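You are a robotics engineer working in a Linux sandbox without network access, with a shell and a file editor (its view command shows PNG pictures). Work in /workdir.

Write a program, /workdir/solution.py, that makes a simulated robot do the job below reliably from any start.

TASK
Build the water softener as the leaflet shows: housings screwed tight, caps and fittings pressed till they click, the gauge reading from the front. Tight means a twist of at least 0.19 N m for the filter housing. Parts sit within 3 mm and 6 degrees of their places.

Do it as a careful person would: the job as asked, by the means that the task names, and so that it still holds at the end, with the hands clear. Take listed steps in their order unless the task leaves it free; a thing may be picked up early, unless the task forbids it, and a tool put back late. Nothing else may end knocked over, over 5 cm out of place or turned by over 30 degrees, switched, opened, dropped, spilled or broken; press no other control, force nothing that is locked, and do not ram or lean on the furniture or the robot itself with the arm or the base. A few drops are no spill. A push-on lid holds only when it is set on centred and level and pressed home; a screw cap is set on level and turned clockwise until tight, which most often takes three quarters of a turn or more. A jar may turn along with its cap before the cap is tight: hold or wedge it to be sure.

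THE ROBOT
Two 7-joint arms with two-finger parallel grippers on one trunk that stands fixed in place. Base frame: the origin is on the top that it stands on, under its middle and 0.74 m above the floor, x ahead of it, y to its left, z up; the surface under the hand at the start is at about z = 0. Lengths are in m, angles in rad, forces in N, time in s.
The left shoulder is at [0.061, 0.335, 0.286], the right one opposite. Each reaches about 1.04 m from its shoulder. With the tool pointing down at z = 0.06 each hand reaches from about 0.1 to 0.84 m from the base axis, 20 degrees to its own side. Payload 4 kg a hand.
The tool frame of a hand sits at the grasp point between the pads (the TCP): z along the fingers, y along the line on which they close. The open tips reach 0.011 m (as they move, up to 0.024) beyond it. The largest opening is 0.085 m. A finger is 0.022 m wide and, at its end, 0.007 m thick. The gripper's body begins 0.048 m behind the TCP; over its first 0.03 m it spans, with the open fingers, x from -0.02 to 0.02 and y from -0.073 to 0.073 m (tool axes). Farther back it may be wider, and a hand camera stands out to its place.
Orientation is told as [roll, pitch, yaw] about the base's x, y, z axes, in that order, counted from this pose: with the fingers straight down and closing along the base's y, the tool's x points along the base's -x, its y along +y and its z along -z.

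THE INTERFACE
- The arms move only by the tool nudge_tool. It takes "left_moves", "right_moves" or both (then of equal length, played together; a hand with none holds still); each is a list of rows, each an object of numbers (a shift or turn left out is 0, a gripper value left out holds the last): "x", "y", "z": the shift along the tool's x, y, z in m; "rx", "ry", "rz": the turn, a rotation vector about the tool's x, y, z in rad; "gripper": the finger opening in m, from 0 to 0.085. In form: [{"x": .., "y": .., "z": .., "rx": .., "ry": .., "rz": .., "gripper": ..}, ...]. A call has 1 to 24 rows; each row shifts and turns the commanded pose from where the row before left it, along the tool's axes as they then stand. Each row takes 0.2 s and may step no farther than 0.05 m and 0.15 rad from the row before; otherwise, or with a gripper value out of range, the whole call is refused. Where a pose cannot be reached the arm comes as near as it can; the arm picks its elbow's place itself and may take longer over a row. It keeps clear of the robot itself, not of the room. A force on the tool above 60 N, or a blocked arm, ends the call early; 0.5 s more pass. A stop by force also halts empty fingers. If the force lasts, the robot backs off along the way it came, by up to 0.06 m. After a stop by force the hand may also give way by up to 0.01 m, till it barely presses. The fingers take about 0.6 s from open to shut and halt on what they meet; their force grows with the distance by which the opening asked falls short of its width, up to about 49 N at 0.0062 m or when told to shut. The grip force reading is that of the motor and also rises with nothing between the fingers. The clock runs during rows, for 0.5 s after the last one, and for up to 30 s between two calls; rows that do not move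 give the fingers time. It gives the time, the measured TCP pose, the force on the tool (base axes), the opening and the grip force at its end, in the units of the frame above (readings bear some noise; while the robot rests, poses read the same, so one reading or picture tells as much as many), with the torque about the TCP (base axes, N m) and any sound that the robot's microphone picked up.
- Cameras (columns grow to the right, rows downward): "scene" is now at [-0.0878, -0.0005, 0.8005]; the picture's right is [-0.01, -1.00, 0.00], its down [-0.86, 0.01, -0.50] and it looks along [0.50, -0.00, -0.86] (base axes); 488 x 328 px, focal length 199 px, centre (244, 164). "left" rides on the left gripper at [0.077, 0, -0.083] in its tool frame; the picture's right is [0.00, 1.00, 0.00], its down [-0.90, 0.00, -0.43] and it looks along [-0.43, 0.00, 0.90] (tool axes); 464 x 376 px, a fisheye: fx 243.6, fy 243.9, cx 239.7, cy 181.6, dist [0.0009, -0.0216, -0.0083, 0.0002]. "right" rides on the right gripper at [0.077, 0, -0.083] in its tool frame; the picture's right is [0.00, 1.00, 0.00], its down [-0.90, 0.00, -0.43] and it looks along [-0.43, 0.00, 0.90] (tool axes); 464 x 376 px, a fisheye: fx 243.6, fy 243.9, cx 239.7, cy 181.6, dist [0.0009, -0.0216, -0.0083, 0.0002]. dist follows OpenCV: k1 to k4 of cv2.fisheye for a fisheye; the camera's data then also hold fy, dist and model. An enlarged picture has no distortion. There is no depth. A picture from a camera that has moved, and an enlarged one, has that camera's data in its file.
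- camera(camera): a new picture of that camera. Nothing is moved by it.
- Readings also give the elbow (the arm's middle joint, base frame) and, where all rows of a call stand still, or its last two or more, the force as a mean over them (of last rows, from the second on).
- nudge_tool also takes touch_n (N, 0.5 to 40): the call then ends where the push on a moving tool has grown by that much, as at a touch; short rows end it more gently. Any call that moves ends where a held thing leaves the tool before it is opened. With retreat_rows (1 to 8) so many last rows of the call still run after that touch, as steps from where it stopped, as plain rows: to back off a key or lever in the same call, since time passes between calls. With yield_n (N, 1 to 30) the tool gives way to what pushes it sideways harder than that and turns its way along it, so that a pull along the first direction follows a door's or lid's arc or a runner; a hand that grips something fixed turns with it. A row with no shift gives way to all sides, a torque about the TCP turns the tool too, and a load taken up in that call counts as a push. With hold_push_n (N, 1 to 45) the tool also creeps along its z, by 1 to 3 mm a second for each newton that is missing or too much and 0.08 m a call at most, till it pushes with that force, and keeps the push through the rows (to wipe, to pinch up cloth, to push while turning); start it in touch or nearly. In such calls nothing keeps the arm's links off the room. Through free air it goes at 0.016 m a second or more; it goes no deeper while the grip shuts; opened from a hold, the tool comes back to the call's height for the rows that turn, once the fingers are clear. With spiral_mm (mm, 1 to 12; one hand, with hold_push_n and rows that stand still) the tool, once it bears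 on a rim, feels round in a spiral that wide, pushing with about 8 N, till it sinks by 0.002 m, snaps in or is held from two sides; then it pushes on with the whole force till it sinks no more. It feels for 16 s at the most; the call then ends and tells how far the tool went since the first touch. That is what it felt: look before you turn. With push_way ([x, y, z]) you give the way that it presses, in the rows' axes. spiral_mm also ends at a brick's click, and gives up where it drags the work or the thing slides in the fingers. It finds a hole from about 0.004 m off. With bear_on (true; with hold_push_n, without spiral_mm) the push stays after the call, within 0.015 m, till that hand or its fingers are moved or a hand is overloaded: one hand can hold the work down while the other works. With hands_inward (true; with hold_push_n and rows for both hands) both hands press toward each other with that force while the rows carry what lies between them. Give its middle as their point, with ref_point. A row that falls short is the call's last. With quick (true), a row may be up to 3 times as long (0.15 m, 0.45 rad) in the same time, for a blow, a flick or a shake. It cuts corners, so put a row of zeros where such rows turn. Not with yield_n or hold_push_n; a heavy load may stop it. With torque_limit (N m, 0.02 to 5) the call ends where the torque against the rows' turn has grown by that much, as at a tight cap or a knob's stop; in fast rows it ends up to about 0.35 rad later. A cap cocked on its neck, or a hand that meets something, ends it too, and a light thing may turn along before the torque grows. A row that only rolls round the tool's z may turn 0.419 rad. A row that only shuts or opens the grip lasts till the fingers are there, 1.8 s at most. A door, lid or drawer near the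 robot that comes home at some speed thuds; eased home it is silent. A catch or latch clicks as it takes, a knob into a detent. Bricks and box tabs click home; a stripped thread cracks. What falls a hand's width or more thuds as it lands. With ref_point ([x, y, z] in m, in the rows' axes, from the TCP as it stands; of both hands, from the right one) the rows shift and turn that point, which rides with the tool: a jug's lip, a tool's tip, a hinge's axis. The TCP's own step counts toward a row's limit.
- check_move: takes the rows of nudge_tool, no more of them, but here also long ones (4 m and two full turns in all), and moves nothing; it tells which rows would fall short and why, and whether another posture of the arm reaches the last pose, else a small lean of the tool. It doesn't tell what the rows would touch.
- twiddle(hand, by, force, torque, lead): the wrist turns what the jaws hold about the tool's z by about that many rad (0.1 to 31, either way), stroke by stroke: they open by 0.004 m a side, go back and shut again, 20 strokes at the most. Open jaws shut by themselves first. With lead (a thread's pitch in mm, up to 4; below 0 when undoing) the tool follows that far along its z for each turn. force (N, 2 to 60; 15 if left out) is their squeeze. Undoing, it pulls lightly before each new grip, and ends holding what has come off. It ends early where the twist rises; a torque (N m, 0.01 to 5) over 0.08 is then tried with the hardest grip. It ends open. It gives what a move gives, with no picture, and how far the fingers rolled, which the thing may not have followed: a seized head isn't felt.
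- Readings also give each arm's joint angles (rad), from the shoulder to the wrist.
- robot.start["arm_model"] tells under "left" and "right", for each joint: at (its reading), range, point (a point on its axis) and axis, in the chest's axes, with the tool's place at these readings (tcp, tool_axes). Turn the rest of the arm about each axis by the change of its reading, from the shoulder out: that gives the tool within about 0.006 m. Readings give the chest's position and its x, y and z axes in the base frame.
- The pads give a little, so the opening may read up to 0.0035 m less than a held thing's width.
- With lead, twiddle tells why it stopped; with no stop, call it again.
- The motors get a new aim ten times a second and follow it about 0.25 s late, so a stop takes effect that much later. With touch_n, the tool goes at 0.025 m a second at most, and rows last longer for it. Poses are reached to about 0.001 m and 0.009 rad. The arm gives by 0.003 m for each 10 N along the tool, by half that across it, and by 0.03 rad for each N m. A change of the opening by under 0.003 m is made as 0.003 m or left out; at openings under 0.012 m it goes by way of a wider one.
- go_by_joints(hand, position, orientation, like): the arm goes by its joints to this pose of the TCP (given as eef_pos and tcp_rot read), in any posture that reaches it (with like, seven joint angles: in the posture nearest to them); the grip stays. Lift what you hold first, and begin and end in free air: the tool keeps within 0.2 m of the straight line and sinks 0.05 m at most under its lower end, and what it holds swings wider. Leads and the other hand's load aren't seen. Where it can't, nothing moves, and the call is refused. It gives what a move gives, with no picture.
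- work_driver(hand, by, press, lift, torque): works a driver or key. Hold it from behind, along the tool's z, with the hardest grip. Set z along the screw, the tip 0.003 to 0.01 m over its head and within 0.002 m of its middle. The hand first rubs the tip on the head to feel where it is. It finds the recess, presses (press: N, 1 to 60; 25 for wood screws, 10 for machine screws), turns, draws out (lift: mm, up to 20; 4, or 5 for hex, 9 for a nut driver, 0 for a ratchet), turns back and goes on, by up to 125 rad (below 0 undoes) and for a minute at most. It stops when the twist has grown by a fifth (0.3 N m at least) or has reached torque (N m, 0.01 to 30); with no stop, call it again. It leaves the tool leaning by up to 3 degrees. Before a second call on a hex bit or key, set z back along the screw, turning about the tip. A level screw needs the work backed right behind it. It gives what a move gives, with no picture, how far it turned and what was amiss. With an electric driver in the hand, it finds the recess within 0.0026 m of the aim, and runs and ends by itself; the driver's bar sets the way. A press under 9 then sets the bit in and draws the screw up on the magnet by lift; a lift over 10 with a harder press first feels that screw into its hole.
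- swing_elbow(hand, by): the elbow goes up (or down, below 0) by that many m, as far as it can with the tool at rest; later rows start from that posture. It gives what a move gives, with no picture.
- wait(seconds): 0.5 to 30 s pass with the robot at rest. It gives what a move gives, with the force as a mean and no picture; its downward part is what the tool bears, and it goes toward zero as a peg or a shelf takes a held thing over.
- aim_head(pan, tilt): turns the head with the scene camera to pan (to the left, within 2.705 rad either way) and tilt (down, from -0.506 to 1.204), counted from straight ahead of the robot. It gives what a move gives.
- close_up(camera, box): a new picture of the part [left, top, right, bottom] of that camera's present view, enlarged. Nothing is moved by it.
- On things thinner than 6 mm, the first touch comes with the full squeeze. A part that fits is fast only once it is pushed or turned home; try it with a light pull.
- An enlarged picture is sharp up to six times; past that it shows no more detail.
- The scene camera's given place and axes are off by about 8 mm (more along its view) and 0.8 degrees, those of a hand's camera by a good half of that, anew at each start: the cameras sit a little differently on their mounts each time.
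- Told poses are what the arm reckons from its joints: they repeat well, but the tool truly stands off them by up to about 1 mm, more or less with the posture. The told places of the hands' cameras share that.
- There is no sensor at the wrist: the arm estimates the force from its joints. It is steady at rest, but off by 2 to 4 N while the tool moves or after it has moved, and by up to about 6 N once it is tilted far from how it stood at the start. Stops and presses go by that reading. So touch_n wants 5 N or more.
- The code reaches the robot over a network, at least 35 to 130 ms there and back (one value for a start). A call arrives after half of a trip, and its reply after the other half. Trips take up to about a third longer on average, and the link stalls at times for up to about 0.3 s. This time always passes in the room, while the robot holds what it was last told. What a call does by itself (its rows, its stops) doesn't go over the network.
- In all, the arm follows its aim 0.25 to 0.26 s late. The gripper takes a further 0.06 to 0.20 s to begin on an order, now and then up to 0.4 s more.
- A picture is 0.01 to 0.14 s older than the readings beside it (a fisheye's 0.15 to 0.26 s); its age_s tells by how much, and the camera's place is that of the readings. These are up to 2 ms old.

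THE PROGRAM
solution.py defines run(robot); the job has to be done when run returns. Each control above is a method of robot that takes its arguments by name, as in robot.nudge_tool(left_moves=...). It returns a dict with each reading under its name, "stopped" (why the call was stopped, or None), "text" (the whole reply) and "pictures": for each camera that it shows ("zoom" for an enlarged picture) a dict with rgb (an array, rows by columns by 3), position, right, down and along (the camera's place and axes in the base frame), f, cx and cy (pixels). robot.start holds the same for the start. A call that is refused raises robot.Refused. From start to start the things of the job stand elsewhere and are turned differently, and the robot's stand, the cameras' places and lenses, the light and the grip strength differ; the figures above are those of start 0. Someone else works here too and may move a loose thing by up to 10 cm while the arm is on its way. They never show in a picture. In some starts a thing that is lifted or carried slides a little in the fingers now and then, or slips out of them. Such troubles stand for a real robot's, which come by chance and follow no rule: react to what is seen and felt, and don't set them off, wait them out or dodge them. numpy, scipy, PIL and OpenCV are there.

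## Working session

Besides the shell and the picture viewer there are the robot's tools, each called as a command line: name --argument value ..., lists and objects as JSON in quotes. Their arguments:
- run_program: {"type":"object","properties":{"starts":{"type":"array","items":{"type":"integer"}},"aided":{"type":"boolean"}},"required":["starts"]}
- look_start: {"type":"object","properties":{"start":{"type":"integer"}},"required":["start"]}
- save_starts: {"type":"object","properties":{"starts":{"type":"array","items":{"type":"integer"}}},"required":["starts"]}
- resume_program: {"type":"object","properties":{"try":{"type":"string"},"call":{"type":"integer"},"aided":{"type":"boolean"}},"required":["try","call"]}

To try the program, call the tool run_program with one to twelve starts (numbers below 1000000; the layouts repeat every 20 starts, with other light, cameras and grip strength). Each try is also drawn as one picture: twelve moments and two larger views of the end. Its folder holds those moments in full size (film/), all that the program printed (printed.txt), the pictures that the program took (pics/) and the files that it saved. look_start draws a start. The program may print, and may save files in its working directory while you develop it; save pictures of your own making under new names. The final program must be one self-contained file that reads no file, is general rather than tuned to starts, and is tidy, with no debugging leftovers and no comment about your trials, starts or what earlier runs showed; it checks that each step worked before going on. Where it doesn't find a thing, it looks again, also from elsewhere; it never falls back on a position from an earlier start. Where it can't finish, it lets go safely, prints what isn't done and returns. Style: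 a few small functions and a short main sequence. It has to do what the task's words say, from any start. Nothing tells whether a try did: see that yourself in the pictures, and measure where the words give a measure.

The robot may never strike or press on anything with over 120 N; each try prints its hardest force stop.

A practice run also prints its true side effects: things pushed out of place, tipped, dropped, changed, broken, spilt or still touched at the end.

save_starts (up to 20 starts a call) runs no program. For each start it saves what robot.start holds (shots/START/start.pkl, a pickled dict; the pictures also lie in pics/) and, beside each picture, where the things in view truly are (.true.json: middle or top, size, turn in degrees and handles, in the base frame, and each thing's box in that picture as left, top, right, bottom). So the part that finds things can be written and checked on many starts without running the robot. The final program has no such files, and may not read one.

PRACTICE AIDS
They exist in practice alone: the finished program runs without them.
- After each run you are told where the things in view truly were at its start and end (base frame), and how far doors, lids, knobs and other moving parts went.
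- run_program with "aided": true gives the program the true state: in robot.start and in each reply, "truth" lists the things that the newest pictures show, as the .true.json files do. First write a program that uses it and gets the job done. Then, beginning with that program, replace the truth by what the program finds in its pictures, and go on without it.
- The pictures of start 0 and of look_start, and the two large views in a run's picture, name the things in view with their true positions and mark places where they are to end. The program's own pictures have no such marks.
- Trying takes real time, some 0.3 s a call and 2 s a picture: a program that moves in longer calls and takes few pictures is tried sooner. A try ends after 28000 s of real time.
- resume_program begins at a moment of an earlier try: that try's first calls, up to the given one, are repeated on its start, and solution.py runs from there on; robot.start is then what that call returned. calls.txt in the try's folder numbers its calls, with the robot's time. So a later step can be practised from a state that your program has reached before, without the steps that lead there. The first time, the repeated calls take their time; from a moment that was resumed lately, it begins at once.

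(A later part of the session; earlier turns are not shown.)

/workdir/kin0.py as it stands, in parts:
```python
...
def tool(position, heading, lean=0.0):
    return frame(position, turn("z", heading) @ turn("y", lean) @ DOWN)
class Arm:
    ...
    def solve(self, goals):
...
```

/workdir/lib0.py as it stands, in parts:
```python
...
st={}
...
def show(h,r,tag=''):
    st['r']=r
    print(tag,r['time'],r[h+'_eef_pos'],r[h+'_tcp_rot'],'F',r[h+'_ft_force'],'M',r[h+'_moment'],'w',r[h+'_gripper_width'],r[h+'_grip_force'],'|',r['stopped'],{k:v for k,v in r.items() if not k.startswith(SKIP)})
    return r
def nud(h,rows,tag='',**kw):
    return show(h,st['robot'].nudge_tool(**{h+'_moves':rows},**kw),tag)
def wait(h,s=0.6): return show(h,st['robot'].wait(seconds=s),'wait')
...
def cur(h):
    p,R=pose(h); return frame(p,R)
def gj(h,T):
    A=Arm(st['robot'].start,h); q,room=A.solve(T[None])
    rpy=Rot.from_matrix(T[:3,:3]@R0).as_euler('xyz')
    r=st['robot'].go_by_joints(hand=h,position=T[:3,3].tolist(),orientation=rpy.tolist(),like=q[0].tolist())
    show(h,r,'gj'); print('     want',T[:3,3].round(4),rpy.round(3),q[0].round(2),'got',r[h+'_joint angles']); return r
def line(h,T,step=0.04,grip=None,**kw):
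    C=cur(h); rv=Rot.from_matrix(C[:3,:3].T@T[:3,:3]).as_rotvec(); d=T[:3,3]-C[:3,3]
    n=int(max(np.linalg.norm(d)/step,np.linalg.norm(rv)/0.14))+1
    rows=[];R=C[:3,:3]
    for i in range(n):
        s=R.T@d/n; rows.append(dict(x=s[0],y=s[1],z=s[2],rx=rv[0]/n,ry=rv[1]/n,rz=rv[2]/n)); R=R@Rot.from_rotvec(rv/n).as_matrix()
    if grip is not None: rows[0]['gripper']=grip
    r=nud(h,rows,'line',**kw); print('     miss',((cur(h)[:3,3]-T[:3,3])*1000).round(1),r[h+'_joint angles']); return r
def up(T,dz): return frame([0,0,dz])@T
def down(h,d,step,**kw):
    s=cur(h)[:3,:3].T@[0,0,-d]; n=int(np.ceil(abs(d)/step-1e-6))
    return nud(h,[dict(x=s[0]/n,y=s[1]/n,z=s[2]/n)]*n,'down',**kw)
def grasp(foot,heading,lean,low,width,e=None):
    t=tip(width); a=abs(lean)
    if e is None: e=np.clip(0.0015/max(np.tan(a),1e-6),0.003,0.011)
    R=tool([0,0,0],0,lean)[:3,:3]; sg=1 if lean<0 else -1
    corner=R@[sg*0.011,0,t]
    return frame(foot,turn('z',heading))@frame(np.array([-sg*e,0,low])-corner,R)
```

```bash
cd /workdir; cat runs/007_start1/calls.txt; cat kin0.py lib0.py > solution.py; cat >> solution.py <<'EOF'
def tryj(h,T):
    try: gj(h,T)
    except st['robot'].Refused as e:
        print('REFUSED',e,T[:3,3].round(3),Arm(st['robot'].start,h).solve(T[None])[0].round(2))
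def run(robot):
    st['r']=robot.start; st['robot']=robot
    print(robot.start.keys())
    h='left'; post=np.array([0.3735,0.24,0])
    for hd,lean in ((0,0.3),(-0.4,0.3),(-1.5,0.3),(3.0,0.3),(1.5,0.3),(0.3,0.3),(-0.6,0.3),(-0.6,0),(0.1,0),(-0.6,0),(0.1,0),(2,1.0),(0,1.0),(-1,1.0),(3,-0.5)):
        print(hd,lean); tryj(h,tool([0.3735,0.24,0.2],hd,lean))
    h='right'
    for p,hd,lean in (([0.35,-0.3,0.3],0.5,0),([0.35,-0.3,0.3],-0.3,0),([0.2,-0.1,0.1],0.,0),([0.2,-0.1,0.1],1.2,0),([0.5,-0.5,0.15],1.2,0),([0.12,-0.03,0.1],0.,0),([0.12,-0.03,0.1],3.,0),([0.09,-0.11,0.05],3.,0),([0.09,-0.11,0.05],1.,0.2),([0.03,-0.18,0.05],1.2,0.4),([0.048,-0.241,0.04],0.9,0.7),([0.048,-0.241,0.04],1.2,0.6)):
        print(hd,lean); tryj(h,tool(p,hd,lean))
EOF
```

```text
1 2.7 s go_by_joints
2 5.7 s go_by_joints
3 6.7 s nudge_tool
4 8.2 s nudge_tool
5 8.2 s camera
6 10.5 s nudge_tool
7 11.7 s nudge_tool
8 11.7 s camera
```

resume_program --try "runs/007_start1" --call 8 --aided true

```text
start 1: the program ran to its end; ended at 264 s after 27 calls; force stops 0; side effects: ws seal0 is still touched; picture: runs/008_start1/film.png
truly, at the start (base frame, m): softener base middle [0.345, 0.15, 0.043], turned -90.0 degrees; sealing ring middle [0.265, 0.415, 0.009], turned -90.0 degrees; sediment cartridge middle [0.395, 0.415, 0.041], turned -90.0 degrees; sealing ring middle [0.265, 0.49, 0.009], turned -90.0 degrees; resin cartridge middle [0.395, 0.49, 0.041], turned -90.0 degrees; sealing ring middle [0.265, 0.565, 0.009], turned -90.0 degrees; carbon cartridge middle [0.395, 0.565, 0.041], turned -90.0 degrees; cartridge cap middle [0.327, 0.415, 0.011], turned -90.0 degrees; filter housing middle [0.412, -0.162, 0.06], turned -87.0 degrees; cartridge cap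 middle [0.327, 0.49, 0.011], turned -90.0 degrees; filter housing middle [0.428, -0.253, 0.06], turned -87.0 degrees; cartridge cap middle [0.327, 0.565, 0.011], turned -90.0 degrees; filter housing middle [0.509, -0.181, 0.06], turned -87.0 degrees; inlet nipple middle [0.161, -0.01, 0.009], turned 118.0 degrees; outlet nipple middle [0.227, 0.043, 0.009], turned 39.0 degrees; pressure gauge middle [0.328, -0.267, 0.015], turned -87.0 degrees
truly, at the end (base frame, m): softener base middle [0.345, 0.15, 0.043], turned -90.0 degrees; sealing ring middle [0.357, 0.242, 0.18], turned 92.0 degrees; sediment cartridge middle [0.395, 0.415, 0.041], turned -90.0 degrees; sealing ring middle [0.265, 0.49, 0.009], turned -90.0 degrees; resin cartridge middle [0.395, 0.49, 0.041], turned -90.0 degrees; sealing ring middle [0.265, 0.565, 0.009], turned -90.0 degrees; filter housing middle [0.472, -0.215, 0.033], turned -132.0 degrees; cartridge cap middle [0.327, 0.49, 0.011], turned -90.0 degrees; cartridge cap middle [0.327, 0.565, 0.011], turned -90.0 degrees; filter housing middle [0.529, -0.184, 0.06], turned -79.0 degrees; inlet nipple middle [0.161, -0.01, 0.009], turned 118.0 degrees; outlet nipple middle [0.227, 0.043, 0.009], turned 39.0 degrees; pressure gauge middle [0.328, -0.267, 0.015], turned -87.0 degrees; leaflet middle [0.572, 0.142, 0.133], turned -88.0 degrees; parts tray middle [0.375, 0.49, 0.006], turned -90.0 degrees; parts tray middle [0.426, -0.231, 0.006], turned -87.0 degrees
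, -0.002] F [-0.6, 1.5, 0.0] M [-0.29, -0.18, 0.13] w 0.0851 0.1 | None {}
     want [ 0.2 -0.1  0.1] [0. 0. 0.] [ 1.02  0.3  -0.    2.36  0.    0.48  2.12] got [1.011, 0.297, -0.009, 2.363, 0.002, 0.48, 2.121]
1.2 0
gj 204.8 [0.2003, -0.1, 0.0995] [0.002, 0.0, 1.201] F [-0.3, 1.2, -0.7] M [-0.37, -0.27, 0.09] w 0.0851 0.1 | None {}
     want [ 0.2 -0.1  0.1] [0.  0.  1.2] [ 1.02  0.3  -0.    2.36 -0.    0.48 -2.97] got [1.068, 0.298, 0.063, 2.363, -0.045, 0.482, -2.909]
1.2 0
gj 209.6 [0.4996, -0.5002, 0.1498] [0.003, -0.002, 1.199] F [-1.1, 0.6, 0.2] M [-0.07, -0.51, 0.06] w 0.0851 0.1 | None {}
     want [ 0.5  -0.5   0.15] [0.  0.  1.2] [-0.37  0.55 -0.    1.66 -0.    0.94 -1.57] got [-0.356, 0.546, 0.026, 1.656, -0.019, 0.942, -1.553]
0.0 0
gj 219.8 [0.1199, -0.0299, 0.0999] [0.002, -0.002, -0.004] F [-1.6, 0.8, 0.0] M [-0.32, -0.47, 0.12] w 0.0851 0.1 | None {}
     want [ 0.12 -0.03  0.1 ] [0. 0. 0.] [ 1.37  0.35 -0.    2.25  0.    0.53  1.77] got [1.319, 0.358, -0.063, 2.253, 0.047, 0.531, 1.717]
3.0 0
gj 229.9 [0.1201, -0.0299, 0.0996] [-0.002, 0.0, 3.002] F [-1.6, 0.4, 1.0] M [-0.3, -0.34, 0.08] w 0.0851 0.0 | None {}
     want [ 0.12 -0.03  0.1 ] [0. 0. 3.] [ 1.37  0.35 -0.    2.25 -0.    0.53 -1.51] got [1.381, 0.354, 0.016, 2.257, -0.012, 0.529, -1.496]
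3.0 0
gj 235.9 [0.0897, -0.1093, 0.0503] [0.002, 0.001, 2.999] F [-0.2, 1.2, -0.5] M [-0.5, 0.0, 0.14] w 0.0851 0.0 | None {}
     want [ 0.09 -0.11  0.05] [0. 0. 3.] [ 1.43  0.42 -0.    2.56 -0.    0.16 -1.58] got [0.579, 1.1, -1.499, 2.531, -1.803, -1.152, -0.045]
1.0 0.2
gj 245.0 [0.0897, -0.1101, 0.0499] [0.002, 0.194, 0.998] F [-1.5, 1.5, 0.2] M [-0.26, -0.44, -0.1] w 0.0851 0.0 | None {}
     want [ 0.09 -0.11  0.05] [0.  0.2 1. ] [ 1.34  0.49 -0.    2.39 -0.15  0.45  2.94] got [1.278, 0.49, -0.079, 2.396, -0.073, 0.438, 2.857]
1.2 0.4
gj 246.2 [0.0301, -0.1803, 0.05] [-0.002, 0.402, 1.197] F [-1.0, 1.4, -0.9] M [-0.48, -0.28, 0.38] w 0.0851 0.1 | None {}
     want [ 0.03 -0.18  0.05] [0.  0.4 1.2] [ 1.52  0.54 -0.    2.45 -0.24  0.54  3.05] got [1.344, 0.56, -0.225, 2.447, -0.033, 0.524, 2.813]
0.9 0.7
REFUSED it found no way there; nothing moved [ 0.048 -0.241  0.04 ] [[ 1.14  0.76 -0.    2.45 -0.26  0.64 -3.11]]
1.2 0.6
gj 263.5 [0.0479, -0.2408, 0.0402] [0.007, 0.601, 1.208] F [-1.2, 1.3, -0.1] M [-0.11, -0.26, 0.14] w 0.0851 0.0 | None {}
     want [ 0.048 -0.241  0.04 ] [-0.   0.6  1.2] [ 1.37  0.69 -0.    2.49 -0.18  0.56 -3.13] got [1.515, 0.696, 0.206, 2.491, -0.358, 0.6, -2.89]
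```

```bash
cd /workdir; cat $(ls -d runs/* | tail -1)/printed.txt | cut -c1-300 | head -30
```

```text
dict_keys(['stopped', 'text', 'time', 'left_eef_pos', 'left_tcp_rot', 'left_ft_force', 'left_moment', 'left_gripper_width', 'left_grip_force', 'left_joint angles', 'left_elbow', 'right_eef_pos', 'right_tcp_rot', 'right_ft_force', 'right_moment', 'right_gripper_width', 'right_grip_force', 'right_join
0 0.3
gj 29.1 [0.3732, 0.2403, 0.1997] [0.0, 0.3, 0.002] F [1.0, 0.5, -2.6] M [0.0, 0.31, 0.18] w 0.0319 16.6 | None {}
     want [0.3735 0.24   0.2   ] [0.  0.3 0. ] [ 0.22  0.38  0.    1.8  -0.07  1.25  2.95] got [0.197, 0.384, -0.024, 1.801, -0.059, 1.251, 2.946]
-0.4 0.3
gj 47.1 [0.3734, 0.2401, 0.2002] [0.002, 0.3, -0.403] F [0.2, 1.7, -1.2] M [-0.24, 0.15, 0.2] w 0.0319 16.7 | None {}
     want [0.3735 0.24   0.2   ] [ 0.   0.3 -0.4] [ 0.31  0.39  0.    1.79  0.03  1.26 -3.06] got [0.332, 0.386, 0.037, 1.792, 0.019, 1.26, -3.042]
-1.5 0.3
gj 50.0 [0.3733, 0.2402, 0.1997] [-0.002, 0.298, -1.501] F [1.3, 0.4, -0.8] M [-0.18, 0.37, 0.04] w 0.0319 16.3 | None {}
     want [0.3735 0.24   0.2   ] [ 0.   0.3 -1.5] [ 0.52  0.29  0.    1.94  0.28  1.09 -2.31] got [0.503, 0.29, -0.01, 1.946, 0.283, 1.093, -2.307]
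3.0 0.3
gj 56.6 [0.3737, 0.2401, 0.2] [-0.002, 0.299, 3.006] F [0.0, 1.8, -0.2] M [-0.31, 0.03, -0.02] w 0.0319 16.5 | None {}
     want [0.3735 0.24   0.2   ] [0.  0.3 3. ] [ 0.33  0.01  0.    2.3   0.11  0.54 -0.28] got [0.318, 0.009, -0.012, 2.299, 0.113, 0.545, -0.284]
1.5 0.3
gj 63.6 [0.3733, 0.2402, 0.2002] [-0.002, 0.297, 1.499] F [1.4, 1.4, -1.9] M [-0.25, 0.27, -0.09] w 0.0319 16.5 | None {}
     want [0.3735 0.24   0.2   ] [-0.   0.3  1.5] [-0.    0.19  0.    2.08 -0.38  0.93  1.88] got [-0.058, 0.192, -0.061, 2.082, -0.361, 0.92, 1.869]
0.3 0.3
gj 66.8 [0.3733, 0.2402, 0.1998] [0.001, 0.302, 0.3] F [1.4, 0.2, 0.2] M [-0.07, 0.2, 0.15] w 0.0319 16.8 | None {}
     want [0.3735 0.24   0.2   ] [0.  0.3 0.3] [ 0.16  0.37  0.    1.83 -0.14  1.22  2.75] got [0.115, 0.368, -0.051, 1.826, -0.122, 1.223, 2.735]
-0.6 0.3
gj 83.8 [0.3735, 0.2399, 0.1997] [0.004, 0.302, -0.599] F [-0.2, 0.7, -0.8] M [-0.17, 0.01, 0.09] w 0.0319 17.1 | None {}
     want [0.3735 0.24   0.2   ] [ 0.   0.3 -0.6] [ 0.35  0.38  0.    1.8   0.08  1.25 -2.93] got [0.386, 0.382, 0.051, 1.803, 0.065, 1.25, -2.908]
-0.6 0
gj 85.5 [0.3733, 0.2404, 0.1999] [-0.002, 0.003, -0.602] F [0.7, 1.1, -0.7] M [-0.29, 0.12, 0.1] w 0.0319 16.7 | None {}
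     want [0.3735 0.24   0.2   ] [ 0.   0.  -0.6] [ 0.28  0.18  0.    2.04  0.    0.92 -2.82] got [0.312, 0.182, 0.044, 2.039, -0.01, 0.925, -2.803]
0.1 0
gj 102.2 [0.3735, 0.2402, 0.1996] [-0.002, 0.0, 0.103] F [0.1, 0.7, -2.6] M [-0.23, 0.02, 0.12] w 0.0319 17.1 | None {}
     want [0.3735 0.24   0.2   ] [0.  0.  0.1] [ 0.28  0.18  0.    2.04 -0.    0.92  2.76] got [0.237, 0.183, -0.042, 2.04, 0.005, 0.92, 2.756]
-0.6 0
gj 119.0 [0.3735, 0.2399, 0.2001] [0.004, 0.0, -0.606] F [0.0, 0.8, -1.6] M [-0.18, 0.17, 0.1] w 0.0317 20.9 | None {}
```

```bash
cd /workdir; ls runs; sed -n '30,75p' runs/008_start1/printed.txt | cut -c1-260
```

```text
002_start1
003_start1
004_start1
005_start1
006_start1
007_start1
008_start1
gj 119.0 [0.3735, 0.2399, 0.2001] [0.004, 0.0, -0.606] F [0.0, 0.8, -1.6] M [-0.18, 0.17, 0.1] w 0.0317 20.9 | None {}
     want [0.3735 0.24   0.2   ] [ 0.   0.  -0.6] [ 0.28  0.18  0.    2.04  0.    0.92 -2.82] got [0.297, 0.18, 0.019, 2.04, 0.0, 0.92, -2.812]
0.1 0
gj 135.8 [0.3734, 0.24, 0.2002] [-0.003, 0.0, 0.105] F [0.5, 0.7, 0.1] M [-0.15, 0.12, 0.08] w 0.0317 20.5 | None {}
     want [0.3735 0.24   0.2   ] [0.  0.  0.1] [ 0.28  0.18  0.    2.04 -0.    0.92  2.76] got [0.244, 0.18, -0.033, 2.04, 0.003, 0.92, 2.758]
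2 1.0
gj 140.2 [0.3738, 0.2402, 0.2002] [0.002, 1.002, 2.004] F [-0.3, 2.1, -1.1] M [-0.31, -0.09, 0.03] w 0.0312 20.0 | None {}
     want [0.3735 0.24   0.2   ] [0. 1. 2.] [-0.62  0.42  0.    2.46 -1.23  1.07  2.85] got [-0.607, 0.415, 0.024, 2.464, -1.227, 1.082, 2.85]
0 1.0
gj 144.1 [0.3737, 0.2397, 0.1996] [-0.005, 0.998, -0.002] F [-0.1, -0.7, -1.9] M [-0.14, 0.18, -0.13] w 0.0312 19.1 | None {}
     want [0.3735 0.24   0.2   ] [0. 1. 0.] [ 0.16  0.89  0.    1.31 -0.14  1.94  3.01] got [0.129, 0.89, -0.045, 1.309, -0.124, 1.93, 2.985]
-1 1.0
REFUSED it found no way there; nothing moved [0.374 0.24  0.2  ] [[ 0.6   0.83  0.    1.45  0.35  1.81 -2.83]]
3 -0.5
gj 154.2 [0.3732, 0.24, 0.1999] [0.0, -0.499, 3.003] F [0.9, 0.0, -0.7] M [0.0, 0.17, 0.01] w 0.0308 18.5 | None {}
     want [0.3735 0.24   0.2   ] [ 0.  -0.5  3. ] [ 0.24  0.53  0.    1.63 -0.05  1.47 -0.08] got [0.248, 0.531, 0.024, 1.639, -0.054, 1.471, -0.068]
0.5 0
gj 169.9 [0.3498, -0.2998, 0.2999] [-0.004, -0.003, 0.506] F [-1.5, 0.9, 0.9] M [-0.17, -0.2, 0.07] w 0.0851 0.0 | None {}
     want [ 0.35 -0.3   0.3 ] [0.  0.  0.5] [ 0.1  -0.02 -0.    1.9  -0.    1.26 -2.74] got [0.147, -0.023, 0.045, 1.908, 0.003, 1.253, -2.738]
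-0.3 0
gj 186.3 [0.3501, -0.2997, 0.2998] [-0.004, 0.0, -0.304] F [-1.7, 1.1, 0.1] M [-0.12, -0.2, -0.01] w 0.0851 0.1 | None {}
     want [ 0.35 -0.3   0.3 ] [ 0.   0.  -0.3] [ 0.1  -0.02 -0.    1.9  -0.    1.26  2.74] got [0.197, -0.019, 0.094, 1.904, 0.005, 1.258, 2.731]
0.0 0
gj 189.5 [0.2, -0.0997, 0.1003] [0.004, 0.0, -0.002] F [-0.6, 1.5, 0.0] M [-0.29, -0.18, 0.13] w 0.0851 0.1 | None {}
     want [ 0.2 -0.1  0.1] [0. 0. 0.] [ 1.02  0.3  -0.    2.36  0.    0.48  2.12] got [1.011, 0.297, -0.009, 2.363, 0.002, 0.48, 2.121]
1.2 0
gj 204.8 [0.2003, -0.1, 0.0995] [0.002, 0.0, 1.201] F [-0.3, 1.2, -0.7] M [-0.37, -0.27, 0.09] w 0.0851 0.1 | None {}
     want [ 0.2 -0.1  0.1] [0.  0.  1.2] [ 1.02  0.3  -0.    2.36 -0.    0.48 -2.97] got [1.068, 0.298, 0.063, 2.363, -0.045, 0.482, -2.909]
1.2 0
gj 209.6 [0.4996, -0.5002, 0.1498] [0.003, -0.002, 1.199] F [-1.1, 0.6, 0.2] M [-0.07, -0.51, 0.06] w 0.0851 0.1 | None {}
     want [ 0.5  -0.5   0.15] [0.  0.  1.2] [-0.37  0.55 -0.    1.66 -0.    0.94 -1.57] got [-0.356, 0.546, 0.026, 1.656, -0.019, 0.942, -1.553]
0.0 0
gj 219.8 [0.1199, -0.0299, 0.0999] [0.002, -0.002, -0.004] F [-1.6, 0.8, 0.0] M [-0.32, -0.47, 0.12] w 0.0851 0.1 | None {}
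     want [ 0.12 -0.03  0.1 ] [0. 0. 0.] [ 1.37  0.35 -0.    2.25  0.    0.53  1.77] got [1.319, 0.358, -0.063, 2.253, 0.047, 0.531, 1.717]
3.0 0
gj 229.9 [0.1201, -0.0299, 0.0996] [-0.002, 0.0, 3.002] F [-1.6, 0.4, 1.0] M [-0.3, -0.34, 0.08] w 0.0851 0.0 | None {}
     want [ 0.12 -0.03  0.1 ] [0. 0. 3.] [ 1.37  0.35 -0.    2.25 -0.    0.53 -1.51] got [1.381, 0.354, 0.016, 2.257, -0.012, 0.529, -1.496]
3.0 0
gj 235.9 [0.0897, -0.1093, 0.0503] [0.002, 0.001, 2.999] F [-0.2, 1.2, -0.5] M [-0.5, 0.0, 0.14] w 0.0851 0.0 | None {}
     want [ 0.09 -0.11  0.05] [0. 0. 3.] [ 1.43  0.42 -0.    2.56 -0.    0.16 -1.58] got [0.579, 1.1, -1.499, 2.531, -1.803, -1.152, -0.045]
1.0 0.2
gj 245.0 [0.0897, -0.1101, 0.0499] [0.002, 0.194, 0.998] F [-1.5, 1.5, 0.2] M [-0.26, -0.44, -0.1] w 0.0851 0.0 | None {}
     want [ 0.09 -0.11  0.05] [0.  0.2 1. ] [ 1.34  0.49 -0.    2.39 -0.15  0.45  2.94] got [1.278, 0.49, -0.079, 2.396, -0.073, 0.438, 2.857]
1.2 0.4
gj 246.2 [0.0301, -0.1803, 0.05] [-0.002, 0.402, 1.197] F [-1.0, 1.4, -0.9] M [-0.48, -0.28, 0.38] w 0.0851 0.1 | None {}
     want [ 0.03 -0.18  0.05] [0.  0.4 1.2] [ 1.52  0.54 -0.    2.45 -0.24  0.54  3.05] got [1.344, 0.56, -0.225, 2.447, -0.033, 0.524, 2.813]
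```

View /workdir/runs/008_start1/film.png

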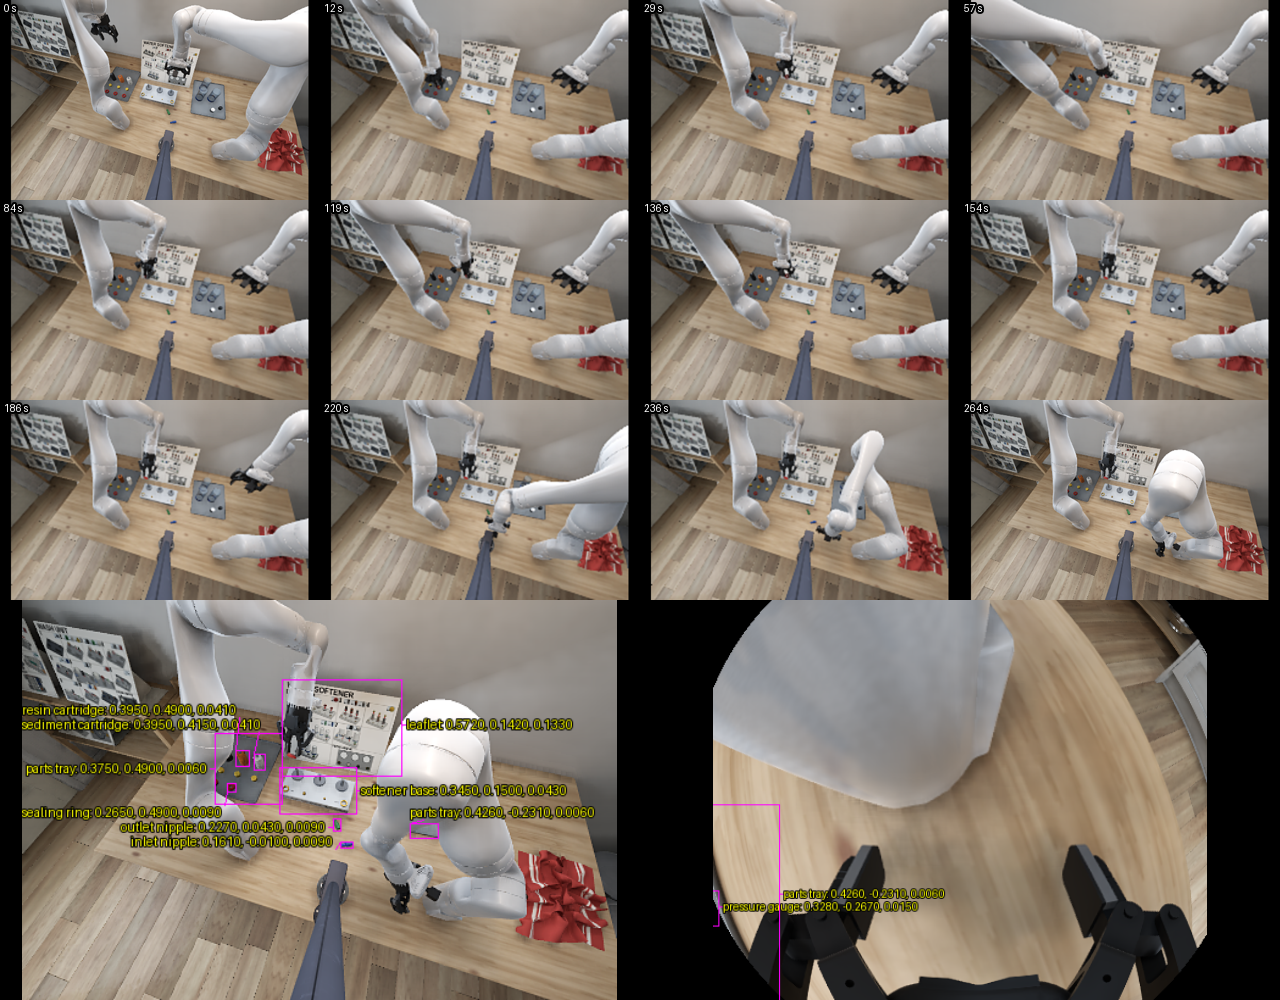

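```bash
cd /workdir; cat >> lib0.py <<'EOF'
def best(h,f,hs=np.arange(0,6.28,0.1)):
    Ts=np.array([f(x) for x in hs]); q,room=Arm(st['robot'].start,h).solve(Ts)
    cost=np.abs(q-st['r'][h+'_joint angles']).max(1)+10*np.maximum(0,0.3-room[:,6])+100*(room.min(1)<0.06)
    return Ts[cost.argmin()]
_old=truth
def truth(h,pat):
    r=st['robot'].camera(camera=h); p=cur(h)[:3,3]
    ts=[t for t in (r['truth'] if isinstance(r['truth'],list) else r['truth']['things']) if pat in t['name']]
    for t in sorted(ts,key=lambda t:np.linalg.norm(p[:2]-t['centre'][:2]))[:1 if pat else 99]: print('   TRUE',t['name'],t['centre'],t['yaw'],t['tilt'],t['foot_top_z'])
    return r['pictures'][h]
EOF
sed -i "s/r\['stopped'\],{k:v/(r['stopped'] or '').replace('the force on the tool changed by as much as was asked; the commanded pose now lies on the row\\\\'s line, as far along as the tool got','TOUCH'),{k:v/" lib0.py; grep -n TOUCH lib0.py | cut -c1-60
cat kin0.py lib0.py > solution.py; cat >> solution.py <<'EOF'
def run(robot):
    st['r']=robot.start; st['robot']=robot
    st['r']=robot.wait(seconds=0.5)
    h='left'; post=np.array([0.3735,0.24,0])
    P=best(h,lambda a:grasp(post+[0,0,0.086],a,0.3,0.0015,0.032))
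    gj(h,up(P,0.03)); line(h,up(P,0.004)); truth(h,'ring')
    down(h,0.05,0.005,touch_n=10); truth(h,'ring')
    down(h,0.006,0.001,touch_n=25); truth(h,'ring')
    nud(h,[dict(gripper=0.05)],'open'); line(h,up(P,0.08),grip=0.06); truth(h,'ring')
    print('ROLL'); nud(h,[dict(rz=-0.4)]*4); print(st['r'][h+'_joint angles'])
    G=best(h,lambda a:grasp([0.395,0.415,0.004],a,0,0.04,0.035))
    gj(h,up(G,0.08)); line(h,up(G,0.02)); line(h,G)
    nud(h,[dict(gripper=0.028)],'grip'); line(h,up(G,0.12))
    P=best(h,lambda a:grasp(post+[0,0,0.086],a,0,0.04,0.035))
    gj(h,up(P,0.03)); line(h,up(P,0.004)); truth(h,'sedim')
    down(h,0.05,0.005,touch_n=10); truth(h,'sedim')
    down(h,0.012,0.001,touch_n=35); truth(h,'sedim')
    nud(h,[dict(gripper=0.06)],'open'); line(h,up(P,0.06),grip=0.045); truth(h,'sedim')
    G=best(h,lambda a:grasp([0.327,0.415,0.004],a,0,0.004,0.024))
    gj(h,up(G,0.12)); line(h,up(G,0.02)); line(h,G)
    nud(h,[dict(gripper=0.0)],'grip'); line(h,up(G,0.16))
    P=best(h,lambda a:grasp(post+[0,0,0.128],a,0,0.004,0.024))
    gj(h,up(P,0.03)); line(h,up(P,0.004)); truth(h,'cap')
    down(h,0.016,0.002,touch_n=6); truth(h,'cap')
    down(h,0.016,0.001,touch_n=35); truth(h,'cap')
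    nud(h,[dict(gripper=0.045)],'open'); line(h,up(P,0.08)); truth(h,'sedim')
    gj(h,best(h,lambda a:tool([0.35,0.55,0.3],a)))
    h='right'
    G=best(h,lambda a:grasp([0.412,-0.162,0.004],a,0,0.085,0.056))
    gj(h,up(G,0.08)); line(h,up(G,0.03)); c=truth(h,'housing'); line(h,G)
    nud(h,[dict(gripper=0.052)],'grip'); line(h,up(G,0.17))
    P=best(h,lambda a:grasp(post+[0,0,0.046],a,0,0.085,0.056))
    gj(h,up(P,0.12)); c=truth(h,'housing'); line(h,up(P,0.03)); c=truth(h,'housing');  line(h,up(P,0.006))
    down(h,0.03,0.002,touch_n=8); truth(h,'housing')
    for i in range(3):
        r=robot.twiddle(hand=h,by=6.28,force=30,torque=0.3,lead=3); show(h,r,'twiddle'); truth(h,'housing'); truth(h,'base')
        if r['stopped']: break
    print(r['text'])
    nud(h,[dict(gripper=0.085)],'open'); line(h,up(cur(h),0.08)); truth(h,'housing')
EOF
```

```text
32:    print(tag,r['time'],r[h+'_eef_pos'],r[h+'_tcp_rot'],'
```

resume_program --try "runs/007_start1" --call 8 --aided true

```text
start 1: the program ran to its end; ended at 152 s after 65 calls; force stops 0; side effects: none; picture: runs/009_start1/film.png
truly, at the start (base frame, m): softener base middle [0.345, 0.15, 0.043], turned -90.0 degrees; sealing ring middle [0.265, 0.415, 0.009], turned -90.0 degrees; sediment cartridge middle [0.395, 0.415, 0.041], turned -90.0 degrees; sealing ring middle [0.265, 0.49, 0.009], turned -90.0 degrees; resin cartridge middle [0.395, 0.49, 0.041], turned -90.0 degrees; sealing ring middle [0.265, 0.565, 0.009], turned -90.0 degrees; carbon cartridge middle [0.395, 0.565, 0.041], turned -90.0 degrees; cartridge cap middle [0.327, 0.415, 0.011], turned -90.0 degrees; filter housing middle [0.412, -0.162, 0.06], turned -87.0 degrees; cartridge cap middle [0.327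, 0.49, 0.011], turned -90.0 degrees; filter housing middle [0.428, -0.253, 0.06], turned -87.0 degrees; cartridge cap middle [0.327, 0.565, 0.011], turned -90.0 degrees; filter housing middle [0.509, -0.181, 0.06], turned -87.0 degrees; inlet nipple middle [0.161, -0.01, 0.009], turned 118.0 degrees; outlet nipple middle [0.227, 0.043, 0.009], turned 39.0 degrees; pressure gauge middle [0.328, -0.267, 0.015], turned -87.0 degrees
truly, at the end (base frame, m): softener base middle [0.345, 0.15, 0.043], turned -90.0 degrees; sediment cartridge middle [0.373, 0.24, 0.092], turned -149.0 degrees; sealing ring middle [0.265, 0.49, 0.009], turned -90.0 degrees; resin cartridge middle [0.395, 0.49, 0.041], turned -90.0 degrees; sealing ring middle [0.265, 0.565, 0.009], turned -90.0 degrees; carbon cartridge middle [0.395, 0.565, 0.041], turned -90.0 degrees; cartridge cap middle [0.373, 0.24, 0.128], turned -154.0 degrees; filter housing middle [0.373, 0.24, 0.09], turned -17.0 degrees; cartridge cap middle [0.327, 0.49, 0.011], turned -90.0 degrees; filter housing middle [0.428, -0.253, 0.06], turned -87.0 degrees; cartridge cap middle [0.327, 0.565, 0.011], turned -90.0 degrees; filter housing middle [0.509, -0.181, 0.06], turned -87.0 degrees; inlet nipple middle [0.161, -0.01, 0.009], turned 118.0 degrees; outlet nipple middle [0.227, 0.043, 0.009], turned 39.0 degrees; pressure gauge middle [0.328, -0.267, 0.015], turned -87.0 degrees; blending knob middle [0.362, -0.323, 0.014], turned -87.0 degrees
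25.2 |  {}
     miss [-0.2 -0.5  0.5] [1.068, 0.935, 0.005, 0.778, -0.002, 1.428, 2.375]
   TRUE filter housing [0.374, 0.239, 0.131] -21.0 0 [0.076, 0.187]
line 84.4 [0.3734, 0.239, 0.1554] [-0.002, -0.002, 0.298] F [-0.9, 0.5, -1.1] M [-0.29, -0.34, 0.01] w 0.0576 24.5 |  {}
     miss [-0.1 -1.  -1.2] [1.066, 0.949, 0.0, 0.831, 0.002, 1.361, 2.374]
down 86.7 [0.3735, 0.2395, 0.1479] [-0.002, -0.002, 0.298] F [-0.5, 0.1, 1.3] M [-0.25, -0.17, 0.1] w 0.0576 24.8 | stopped in row 8 (right hand): TOUCH {}
   TRUE filter housing [0.373, 0.24, 0.098] -20.0 0 [0.043, 0.154]
twiddle 109.3 [0.3731, 0.2397, 0.1443] [0.002, -0.002, -2.84] F [-1.7, 1.1, -0.7] M [-0.3, -0.43, 0.11] w 0.0715 0.0 |  {'fingers rolled': 6.283, 'strokes': 3}
   TRUE filter housing [0.373, 0.24, 0.094] -20.0 0 [0.039, 0.15]
   TRUE softener base [0.345, 0.15, 0.043] -90.0 0 [0.0, 0.086]
twiddle 149.5 [0.3728, 0.2395, 0.141] [0.0, -0.012, -2.763] F [-1.0, 1.3, 0.3] M [-0.33, -0.42, 0.16] w 0.0715 0.1 | the twist at the wrist rose to the torque asked for {'fingers rolled': 5.62, 'strokes': 5}
   TRUE filter housing [0.373, 0.24, 0.09] -17.0 0 [0.035, 0.146]
   TRUE softener base [0.345, 0.15, 0.043] -90.0 0 [0.0, 0.086]
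time: 149.5
left_eef_pos: [0.3498, 0.5497, 0.3002]
left_tcp_rot: [0.005, 0.0, -2.487]
left_ft_force: [0.8, 0.6, 0.1]
left_mean force: [0.88, 0.63, 0.01]
left_moment: [-0.05, 0.14, -0.06]
left_gripper_width: 0.0455
left_grip_force: 0.0
left_joint angles: [-0.588, 0.148, 0.08, 1.721, -0.017, 1.272, 0.017]
left_elbow: [0.1091, 0.369, 0.7019]
right_eef_pos: [0.3728, 0.2395, 0.141]
right_tcp_rot: [0.0, -0.012, -2.763]
right_ft_force: [-1.0, 1.3, 0.3]
right_mean force: [-1.08, 1.38, 0.3]
right_moment: [-0.33, -0.42, 0.16]
right_gripper_width: 0.0715
right_grip_force: 0.1
right_joint angles: [1.107, 0.967, 0.122, 0.841, -0.11, 1.346, -0.632]
right_elbow: [0.2199, -0.0218, 0.524]
chest position: [-0.0001, 0.0001, 0.2858]
chest axes: [[1.0, 0.0, 0.0], [0.0, 1.0, 0.0], [0.0, 0.0, 1.0]]
head pan, tilt: [0.291, 1.084]
fingers rolled: 5.62
strokes: 5
stopped: the twist at the wrist rose to the torque asked for
open 150.6 [0.3728, 0.2395, 0.1409] [0.0, -0.012, -2.763] F [-1.0, 1.3, 0.3] M [-0.35, -0.43, 0.17] w 0.0851 0.1 |  {}
line 151.5 [0.3728, 0.2393, 0.2218] [-0.002, -0.011, -2.763] F [-1.0, 1.3, -1.7] M [-0.42, -0.14, -0.02] w 0.0851 0.1 |  {}
     miss [ 0.  -0.2  0.9] [1.1, 0.929, 0.122, 0.663, -0.105, 1.56, -0.644]
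   TRUE filter housing [0.373, 0.24, 0.09] -17.0 0 [0.035, 0.146]
```

```bash
cd /workdir; cat $(ls -d runs/* | tail -1)/printed.txt | grep -v '^     want\|^left_\|^chest\|^head' | cut -c1-420
```

```text
gj 14.8 [0.3744, 0.2384, 0.1429] [0.002, 0.3, -0.984] F [-1.0, 0.7, -0.8] M [-0.08, 0.02, 0.05] w 0.0317 21.1 |  {}
line 15.6 [0.3738, 0.2401, 0.1168] [0.002, 0.302, -0.983] F [0.2, -0.3, -1.2] M [0.04, 0.14, 0.19] w 0.0317 20.9 |  {}
     miss [-0.4  1.1 -0. ] [0.422, 0.499, -0.003, 1.955, 0.197, 0.955, -2.721]
   TRUE sealing ring [0.373, 0.242, 0.094] -139.0 1 [0.089, 0.099]
down 18.5 [0.3735, 0.2392, 0.0731] [0.002, 0.302, -0.983] F [1.2, -0.1, 0.1] M [-0.23, 0.28, 0.37] w 0.0312 20.6 | stopped in row 10 (left hand): TOUCH {}
   TRUE sealing ring [0.373, 0.24, 0.051] -136.0 0 [0.046, 0.055]
down 20.3 [0.3738, 0.2391, 0.073] [0.002, 0.302, -0.985] F [-1.0, 1.1, 14.5] M [-0.2, 0.37, 0.3] w 0.0312 20.2 |  {}
   TRUE sealing ring [0.373, 0.24, 0.051] -136.0 0 [0.046, 0.055]
open 21.8 [0.3739, 0.2391, 0.0729] [0.002, 0.3, -0.982] F [1.8, 0.2, -0.8] M [-0.1, 0.32, 0.28] w 0.0504 0.0 |  {}
line 22.9 [0.3746, 0.2394, 0.1867] [-0.005, 0.297, -0.986] F [1.3, -0.7, -1.4] M [0.1, 0.17, -0.06] w 0.0605 0.0 |  {}
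     miss [ 0.4  0.4 -6.1] [0.436, 0.375, 0.021, 1.862, 0.161, 1.164, -2.655]
   TRUE sealing ring [0.373, 0.24, 0.051] -135.0 0 [0.046, 0.055]
ROLL
 25.8 [0.3742, 0.2396, 0.1866] [0.297, -0.007, 0.615] F [0.2, 1.2, -2.4] M [-0.11, 0.08, 0.18] w 0.0605 0.1 |  {}
[1.286, 1.114, 1.822, 1.894, -0.763, 1.613, -3.056]
gj 31.6 [0.3953, 0.4151, 0.147] [-0.003, 0.002, -1.581] F [0.1, -0.4, -1.3] M [-0.04, 0.06, -0.02] w 0.0605 0.0 |  {}
line 32.5 [0.3947, 0.4149, 0.0861] [0.002, -0.003, -1.587] F [0.2, 1.2, -0.9] M [-0.19, 0.02, 0.11] w 0.0605 0.2 |  {}
     miss [-0.3 -0.1 -0.7] [-0.227, 0.449, 0.037, 2.15, -0.038, 0.541, -1.264]
line 33.3 [0.3949, 0.4148, 0.0671] [0.004, -0.002, -1.587] F [0.8, 1.4, -1.1] M [-0.25, 0.21, 0.13] w 0.0605 0.1 |  {}
     miss [-0.1 -0.2  0.3] [-0.229, 0.496, 0.035, 2.169, -0.044, 0.475, -1.257]
grip 35.0 [0.3952, 0.4149, 0.067] [0.004, -0.002, -1.578] F [0.3, 1.4, -0.9] M [-0.28, 0.11, 0.1] w 0.0348 34.4 |  {}
line 36.2 [0.3952, 0.4148, 0.1873] [0.0, 0.005, -1.587] F [0.3, 1.2, -1.3] M [-0.09, 0.07, -0.04] w 0.0348 34.6 |  {}
     miss [ 0.2 -0.2  0.5] [-0.223, 0.241, 0.03, 2.009, -0.002, 0.89, -1.304]
gj 38.3 [0.3732, 0.2395, 0.1787] [0.002, 0.0, -2.585] F [0.3, 1.4, -0.9] M [-0.26, 0.18, 0.14] w 0.0348 34.4 |  {}
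line 39.0 [0.3737, 0.2409, 0.1527] [-0.003, -0.002, -2.583] F [0.6, 1.2, -1.1] M [-0.12, 0.1, 0.2] w 0.0348 34.5 |  {}
     miss [ 0.2  0.9 -0.1] [0.26, 0.271, -0.017, 2.117, 0.009, 0.757, -0.841]
   TRUE sediment cartridge [0.373, 0.241, 0.126] -148.0 0 [0.09, 0.163]
down 41.5 [0.3736, 0.2401, 0.1179] [-0.003, -0.002, -2.583] F [0.1, 0.8, -0.3] M [-0.18, 0.06, 0.17] w 0.0348 34.4 | stopped in row 9 (left hand): TOUCH {}
   TRUE sediment cartridge [0.373, 0.24, 0.092] -148.0 0 [0.055, 0.128]
down 44.6 [0.374, 0.2401, 0.1178] [-0.002, -0.003, -2.585] F [-5.9, 1.4, 28.6] M [-0.16, 0.29, 0.19] w 0.0348 34.7 |  {}
   TRUE sediment cartridge [0.374, 0.24, 0.091] -148.0 0 [0.055, 0.128]
open 46.6 [0.3739, 0.2401, 0.1179] [-0.003, -0.002, -2.583] F [0.6, 1.0, -1.0] M [-0.07, 0.17, 0.17] w 0.0605 0.0 |  {}
line 47.9 [0.3728, 0.2404, 0.1969] [0.0, 0.002, -2.583] F [0.4, 0.7, -0.5] M [-0.17, 0.09, 0.02] w 0.0455 0.1 |  {}
     miss [ -0.7   0.4 -11.9] [0.264, 0.185, -0.016, 2.046, 0.005, 0.909, -0.841]
   TRUE sediment cartridge [0.374, 0.24, 0.092] -148.0 0 [0.055, 0.128]
gj 50.5 [0.3263, 0.4144, 0.1518] [0.0, -0.002, -1.382] F [-0.3, 1.0, -1.1] M [-0.04, -0.08, 0.12] w 0.0455 0.2 |  {}
line 51.6 [0.3279, 0.4156, 0.051] [-0.002, -0.002, -1.384] F [1.5, 1.5, -0.3] M [-0.32, 0.23, 0.2] w 0.0455 0.1 |  {}
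     miss [ 0.9  0.6 -0.7] [-0.295, 0.468, 0.026, 2.377, -0.044, 0.298, -1.396]
line 52.4 [0.3268, 0.4153, 0.0319] [0.0, -0.002, -1.384] F [1.1, 1.3, 0.1] M [-0.29, 0.23, 0.1] w 0.0455 0.1 |  {}
     miss [-0.2  0.3  0.2] [-0.3, 0.531, 0.019, 2.396, -0.052, 0.216, -1.389]
grip 53.6 [0.327, 0.4151, 0.032] [-0.002, 0.007, -1.384] F [0.9, 0.6, -0.2] M [-0.18, 0.19, -0.03] w 0.0235 43.8 |  {}
line 55.1 [0.3255, 0.4159, 0.1917] [0.004, -0.002, -1.384] F [0.5, 1.4, -1.2] M [-0.19, 0.03, -0.06] w 0.0235 44.0 |  {}
     miss [-1.5  0.9  0. ] [-0.284, 0.091, 0.037, 2.183, -0.007, 0.864, -1.431]
gj 57.3 [0.3737, 0.2396, 0.1855] [0.004, -0.001, -2.483] F [0.6, 1.3, 0.5] M [-0.23, 0.31, 0.12] w 0.0235 44.2 |  {}
line 58.1 [0.3734, 0.2408, 0.16] [-0.003, 0.003, -2.484] F [1.6, 0.2, -0.6] M [-0.14, 0.32, 0.17] w 0.0235 44.0 |  {}
     miss [-0.1  0.8  0.3] [0.274, 0.253, -0.005, 2.11, 0.009, 0.78, -0.942]
   TRUE cartridge cap [0.373, 0.241, 0.139] -153.0 0 [0.132, 0.146]
down 60.3 [0.3731, 0.2404, 0.1503] [-0.005, 0.003, -2.486] F [0.8, 0.2, -0.2] M [-0.01, 0.15, 0.17] w 0.0235 43.5 | stopped in row 8 (left hand): TOUCH {}
   TRUE cartridge cap [0.373, 0.24, 0.129] -153.0 0 [0.122, 0.136]
down 64.1 [0.3754, 0.24, 0.1486] [0.002, 0.009, -2.483] F [-3.5, 1.3, 31.0] M [0.01, 0.26, 0.16] w 0.0235 43.9 |  {'heard': 'snap'}
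   TRUE cartridge cap [0.375, 0.24, 0.128] -154.0 1 [0.121, 0.135]
open 66.1 [0.3751, 0.2401, 0.1489] [0.0, 0.009, -2.483] F [0.8, 0.5, -1.6] M [-0.12, 0.2, 0.16] w 0.0455 0.1 |  {}
line 67.2 [0.3719, 0.2409, 0.2211] [0.0, -0.007, -2.485] F [0.5, 0.2, -1.2] M [-0.06, -0.01, 0.03] w 0.0455 0.1 |  {}
     miss [ -1.6   0.9 -14.6] [0.267, 0.148, -0.003, 1.998, -0.005, 1.0, -0.925]
   TRUE sediment cartridge [0.373, 0.24, 0.092] -149.0 0 [0.055, 0.128]
gj 70.7 [0.3498, 0.55, 0.3003] [0.005, 0.0, -2.485] F [0.8, 0.7, 0.1] M [-0.04, 0.1, -0.03] w 0.0455 0.1 |  {}
gj 73.0 [0.4122, -0.1618, 0.1886] [-0.005, -0.003, -0.782] F [-1.5, -0.2, -0.5] M [-0.13, -0.34, 0.03] w 0.0851 0.1 |  {}
line 73.9 [0.4114, -0.162, 0.1385] [0.005, 0.0, -0.784] F [-0.6, 0.1, 0.8] M [-0.05, -0.19, 0.15] w 0.0851 0.1 |  {}
     miss [-0.6  0.  -0.1] [0.463, 0.408, 0.028, 1.955, -0.019, 0.775, 1.936]
   TRUE filter housing [0.412, -0.162, 0.06] -87.0 0 [0.004, 0.115]
line 74.8 [0.4123, -0.1618, 0.1081] [-0.002, 0.004, -0.784] F [-2.2, 1.9, -0.1] M [-0.29, -0.31, 0.07] w 0.0851 0.1 |  {}
     miss [ 0.3  0.2 -0.5] [0.454, 0.473, 0.019, 1.981, -0.019, 0.691, 1.937]
grip 76.5 [0.4122, -0.162, 0.1091] [-0.002, 0.005, -0.784] F [-2.3, 1.7, -0.5] M [-0.2, -0.5, 0.15] w 0.0581 26.4 |  {}
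line 78.2 [0.4114, -0.1617, 0.2786] [-0.002, -0.003, -0.784] F [-1.6, 0.9, -2.2] M [-0.26, -0.4, 0.03] w 0.0581 26.3 |  {}
     miss [-0.6  0.3  0. ] [0.44, 0.227, -0.007, 1.695, 0.007, 1.22, 1.908]
gj 82.0 [0.3737, 0.2407, 0.2705] [0.003, 0.002, 0.3] F [-0.7, 0.6, -0.6] M [-0.19, -0.26, 0.16] w 0.0576 25.0 |  {}
   TRUE filter housing [0.374, 0.241, 0.221] -21.0 0 [0.165, 0.277]
line 83.3 [0.3733, 0.2395, 0.1811] [-0.002, -0.002, 0.298] F [-0.8, 0.6, -1.6] M [-0.26, -0.2, 0.09] w 0.0576 25.2 |  {}
     miss [-0.2 -0.5  0.5] [1.068, 0.935, 0.005, 0.778, -0.002, 1.428, 2.375]
   TRUE filter housing [0.374, 0.239, 0.131] -21.0 0 [0.076, 0.187]
line 84.4 [0.3734, 0.239, 0.1554] [-0.002, -0.002, 0.298] F [-0.9, 0.5, -1.1] M [-0.29, -0.34, 0.01] w 0.0576 24.5 |  {}
     miss [-0.1 -1.  -1.2] [1.066, 0.949, 0.0, 0.831, 0.002, 1.361, 2.374]
down 86.7 [0.3735, 0.2395, 0.1479] [-0.002, -0.002, 0.298] F [-0.5, 0.1, 1.3] M [-0.25, -0.17, 0.1] w 0.0576 24.8 | stopped in row 8 (right hand): TOUCH {}
   TRUE filter housing [0.373, 0.24, 0.098] -20.0 0 [0.043, 0.154]
twiddle 109.3 [0.3731, 0.2397, 0.1443] [0.002, -0.002, -2.84] F [-1.7, 1.1, -0.7] M [-0.3, -0.43, 0.11] w 0.0715 0.0 |  {'fingers rolled': 6.283, 'strokes': 3}
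   TRUE filter housing [0.373, 0.24, 0.094] -20.0 0 [0.039, 0.15]
   TRUE softener base [0.345, 0.15, 0.043] -90.0 0 [0.0, 0.086]
twiddle 149.5 [0.3728, 0.2395, 0.141] [0.0, -0.012, -2.763] F [-1.0, 1.3, 0.3] M [-0.33, -0.42, 0.16] w 0.0715 0.1 | the twist at the wrist rose to the torque asked for {'fingers rolled': 5.62, 'strokes': 5}
   TRUE filter housing [0.373, 0.24, 0.09] -17.0 0 [0.035, 0.146]
   TRUE softener base [0.345, 0.15, 0.043] -90.0 0 [0.0, 0.086]
time: 149.5
right_eef_pos: [0.3728, 0.2395, 0.141]
right_tcp_rot: [0.0, -0.012, -2.763]
right_ft_force: [-1.0, 1.3, 0.3]
right_mean force: [-1.08, 1.38, 0.3]
right_moment: [-0.33, -0.42, 0.16]
right_gripper_width: 0.0715
right_grip_force: 0.1
right_joint angles: [1.107, 0.967, 0.122, 0.841, -0.11, 1.346, -0.632]
right_elbow: [0.2199, -0.0218, 0.524]
fingers rolled: 5.62
strokes: 5
stopped: the twist at the wrist rose to the torque asked for
open 150.6 [0.3728, 0.2395, 0.1409] [0.0, -0.012, -2.763] F [-1.0, 1.3, 0.3] M [-0.35, -0.43, 0.17] w 0.0851 0.1 |  {}
line 151.5 [0.3728, 0.2393, 0.2218] [-0.002, -0.011, -2.763] F [-1.0, 1.3, -1.7] M [-0.42, -0.14, -0.02] w 0.0851 0.1 |  {}
     miss [ 0.  -0.2  0.9] [1.1, 0.929, 0.122, 0.663, -0.105, 1.56, -0.644]
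   TRUE filter housing [0.373, 0.24, 0.09] -17.0 0 [0.035, 0.146]
```

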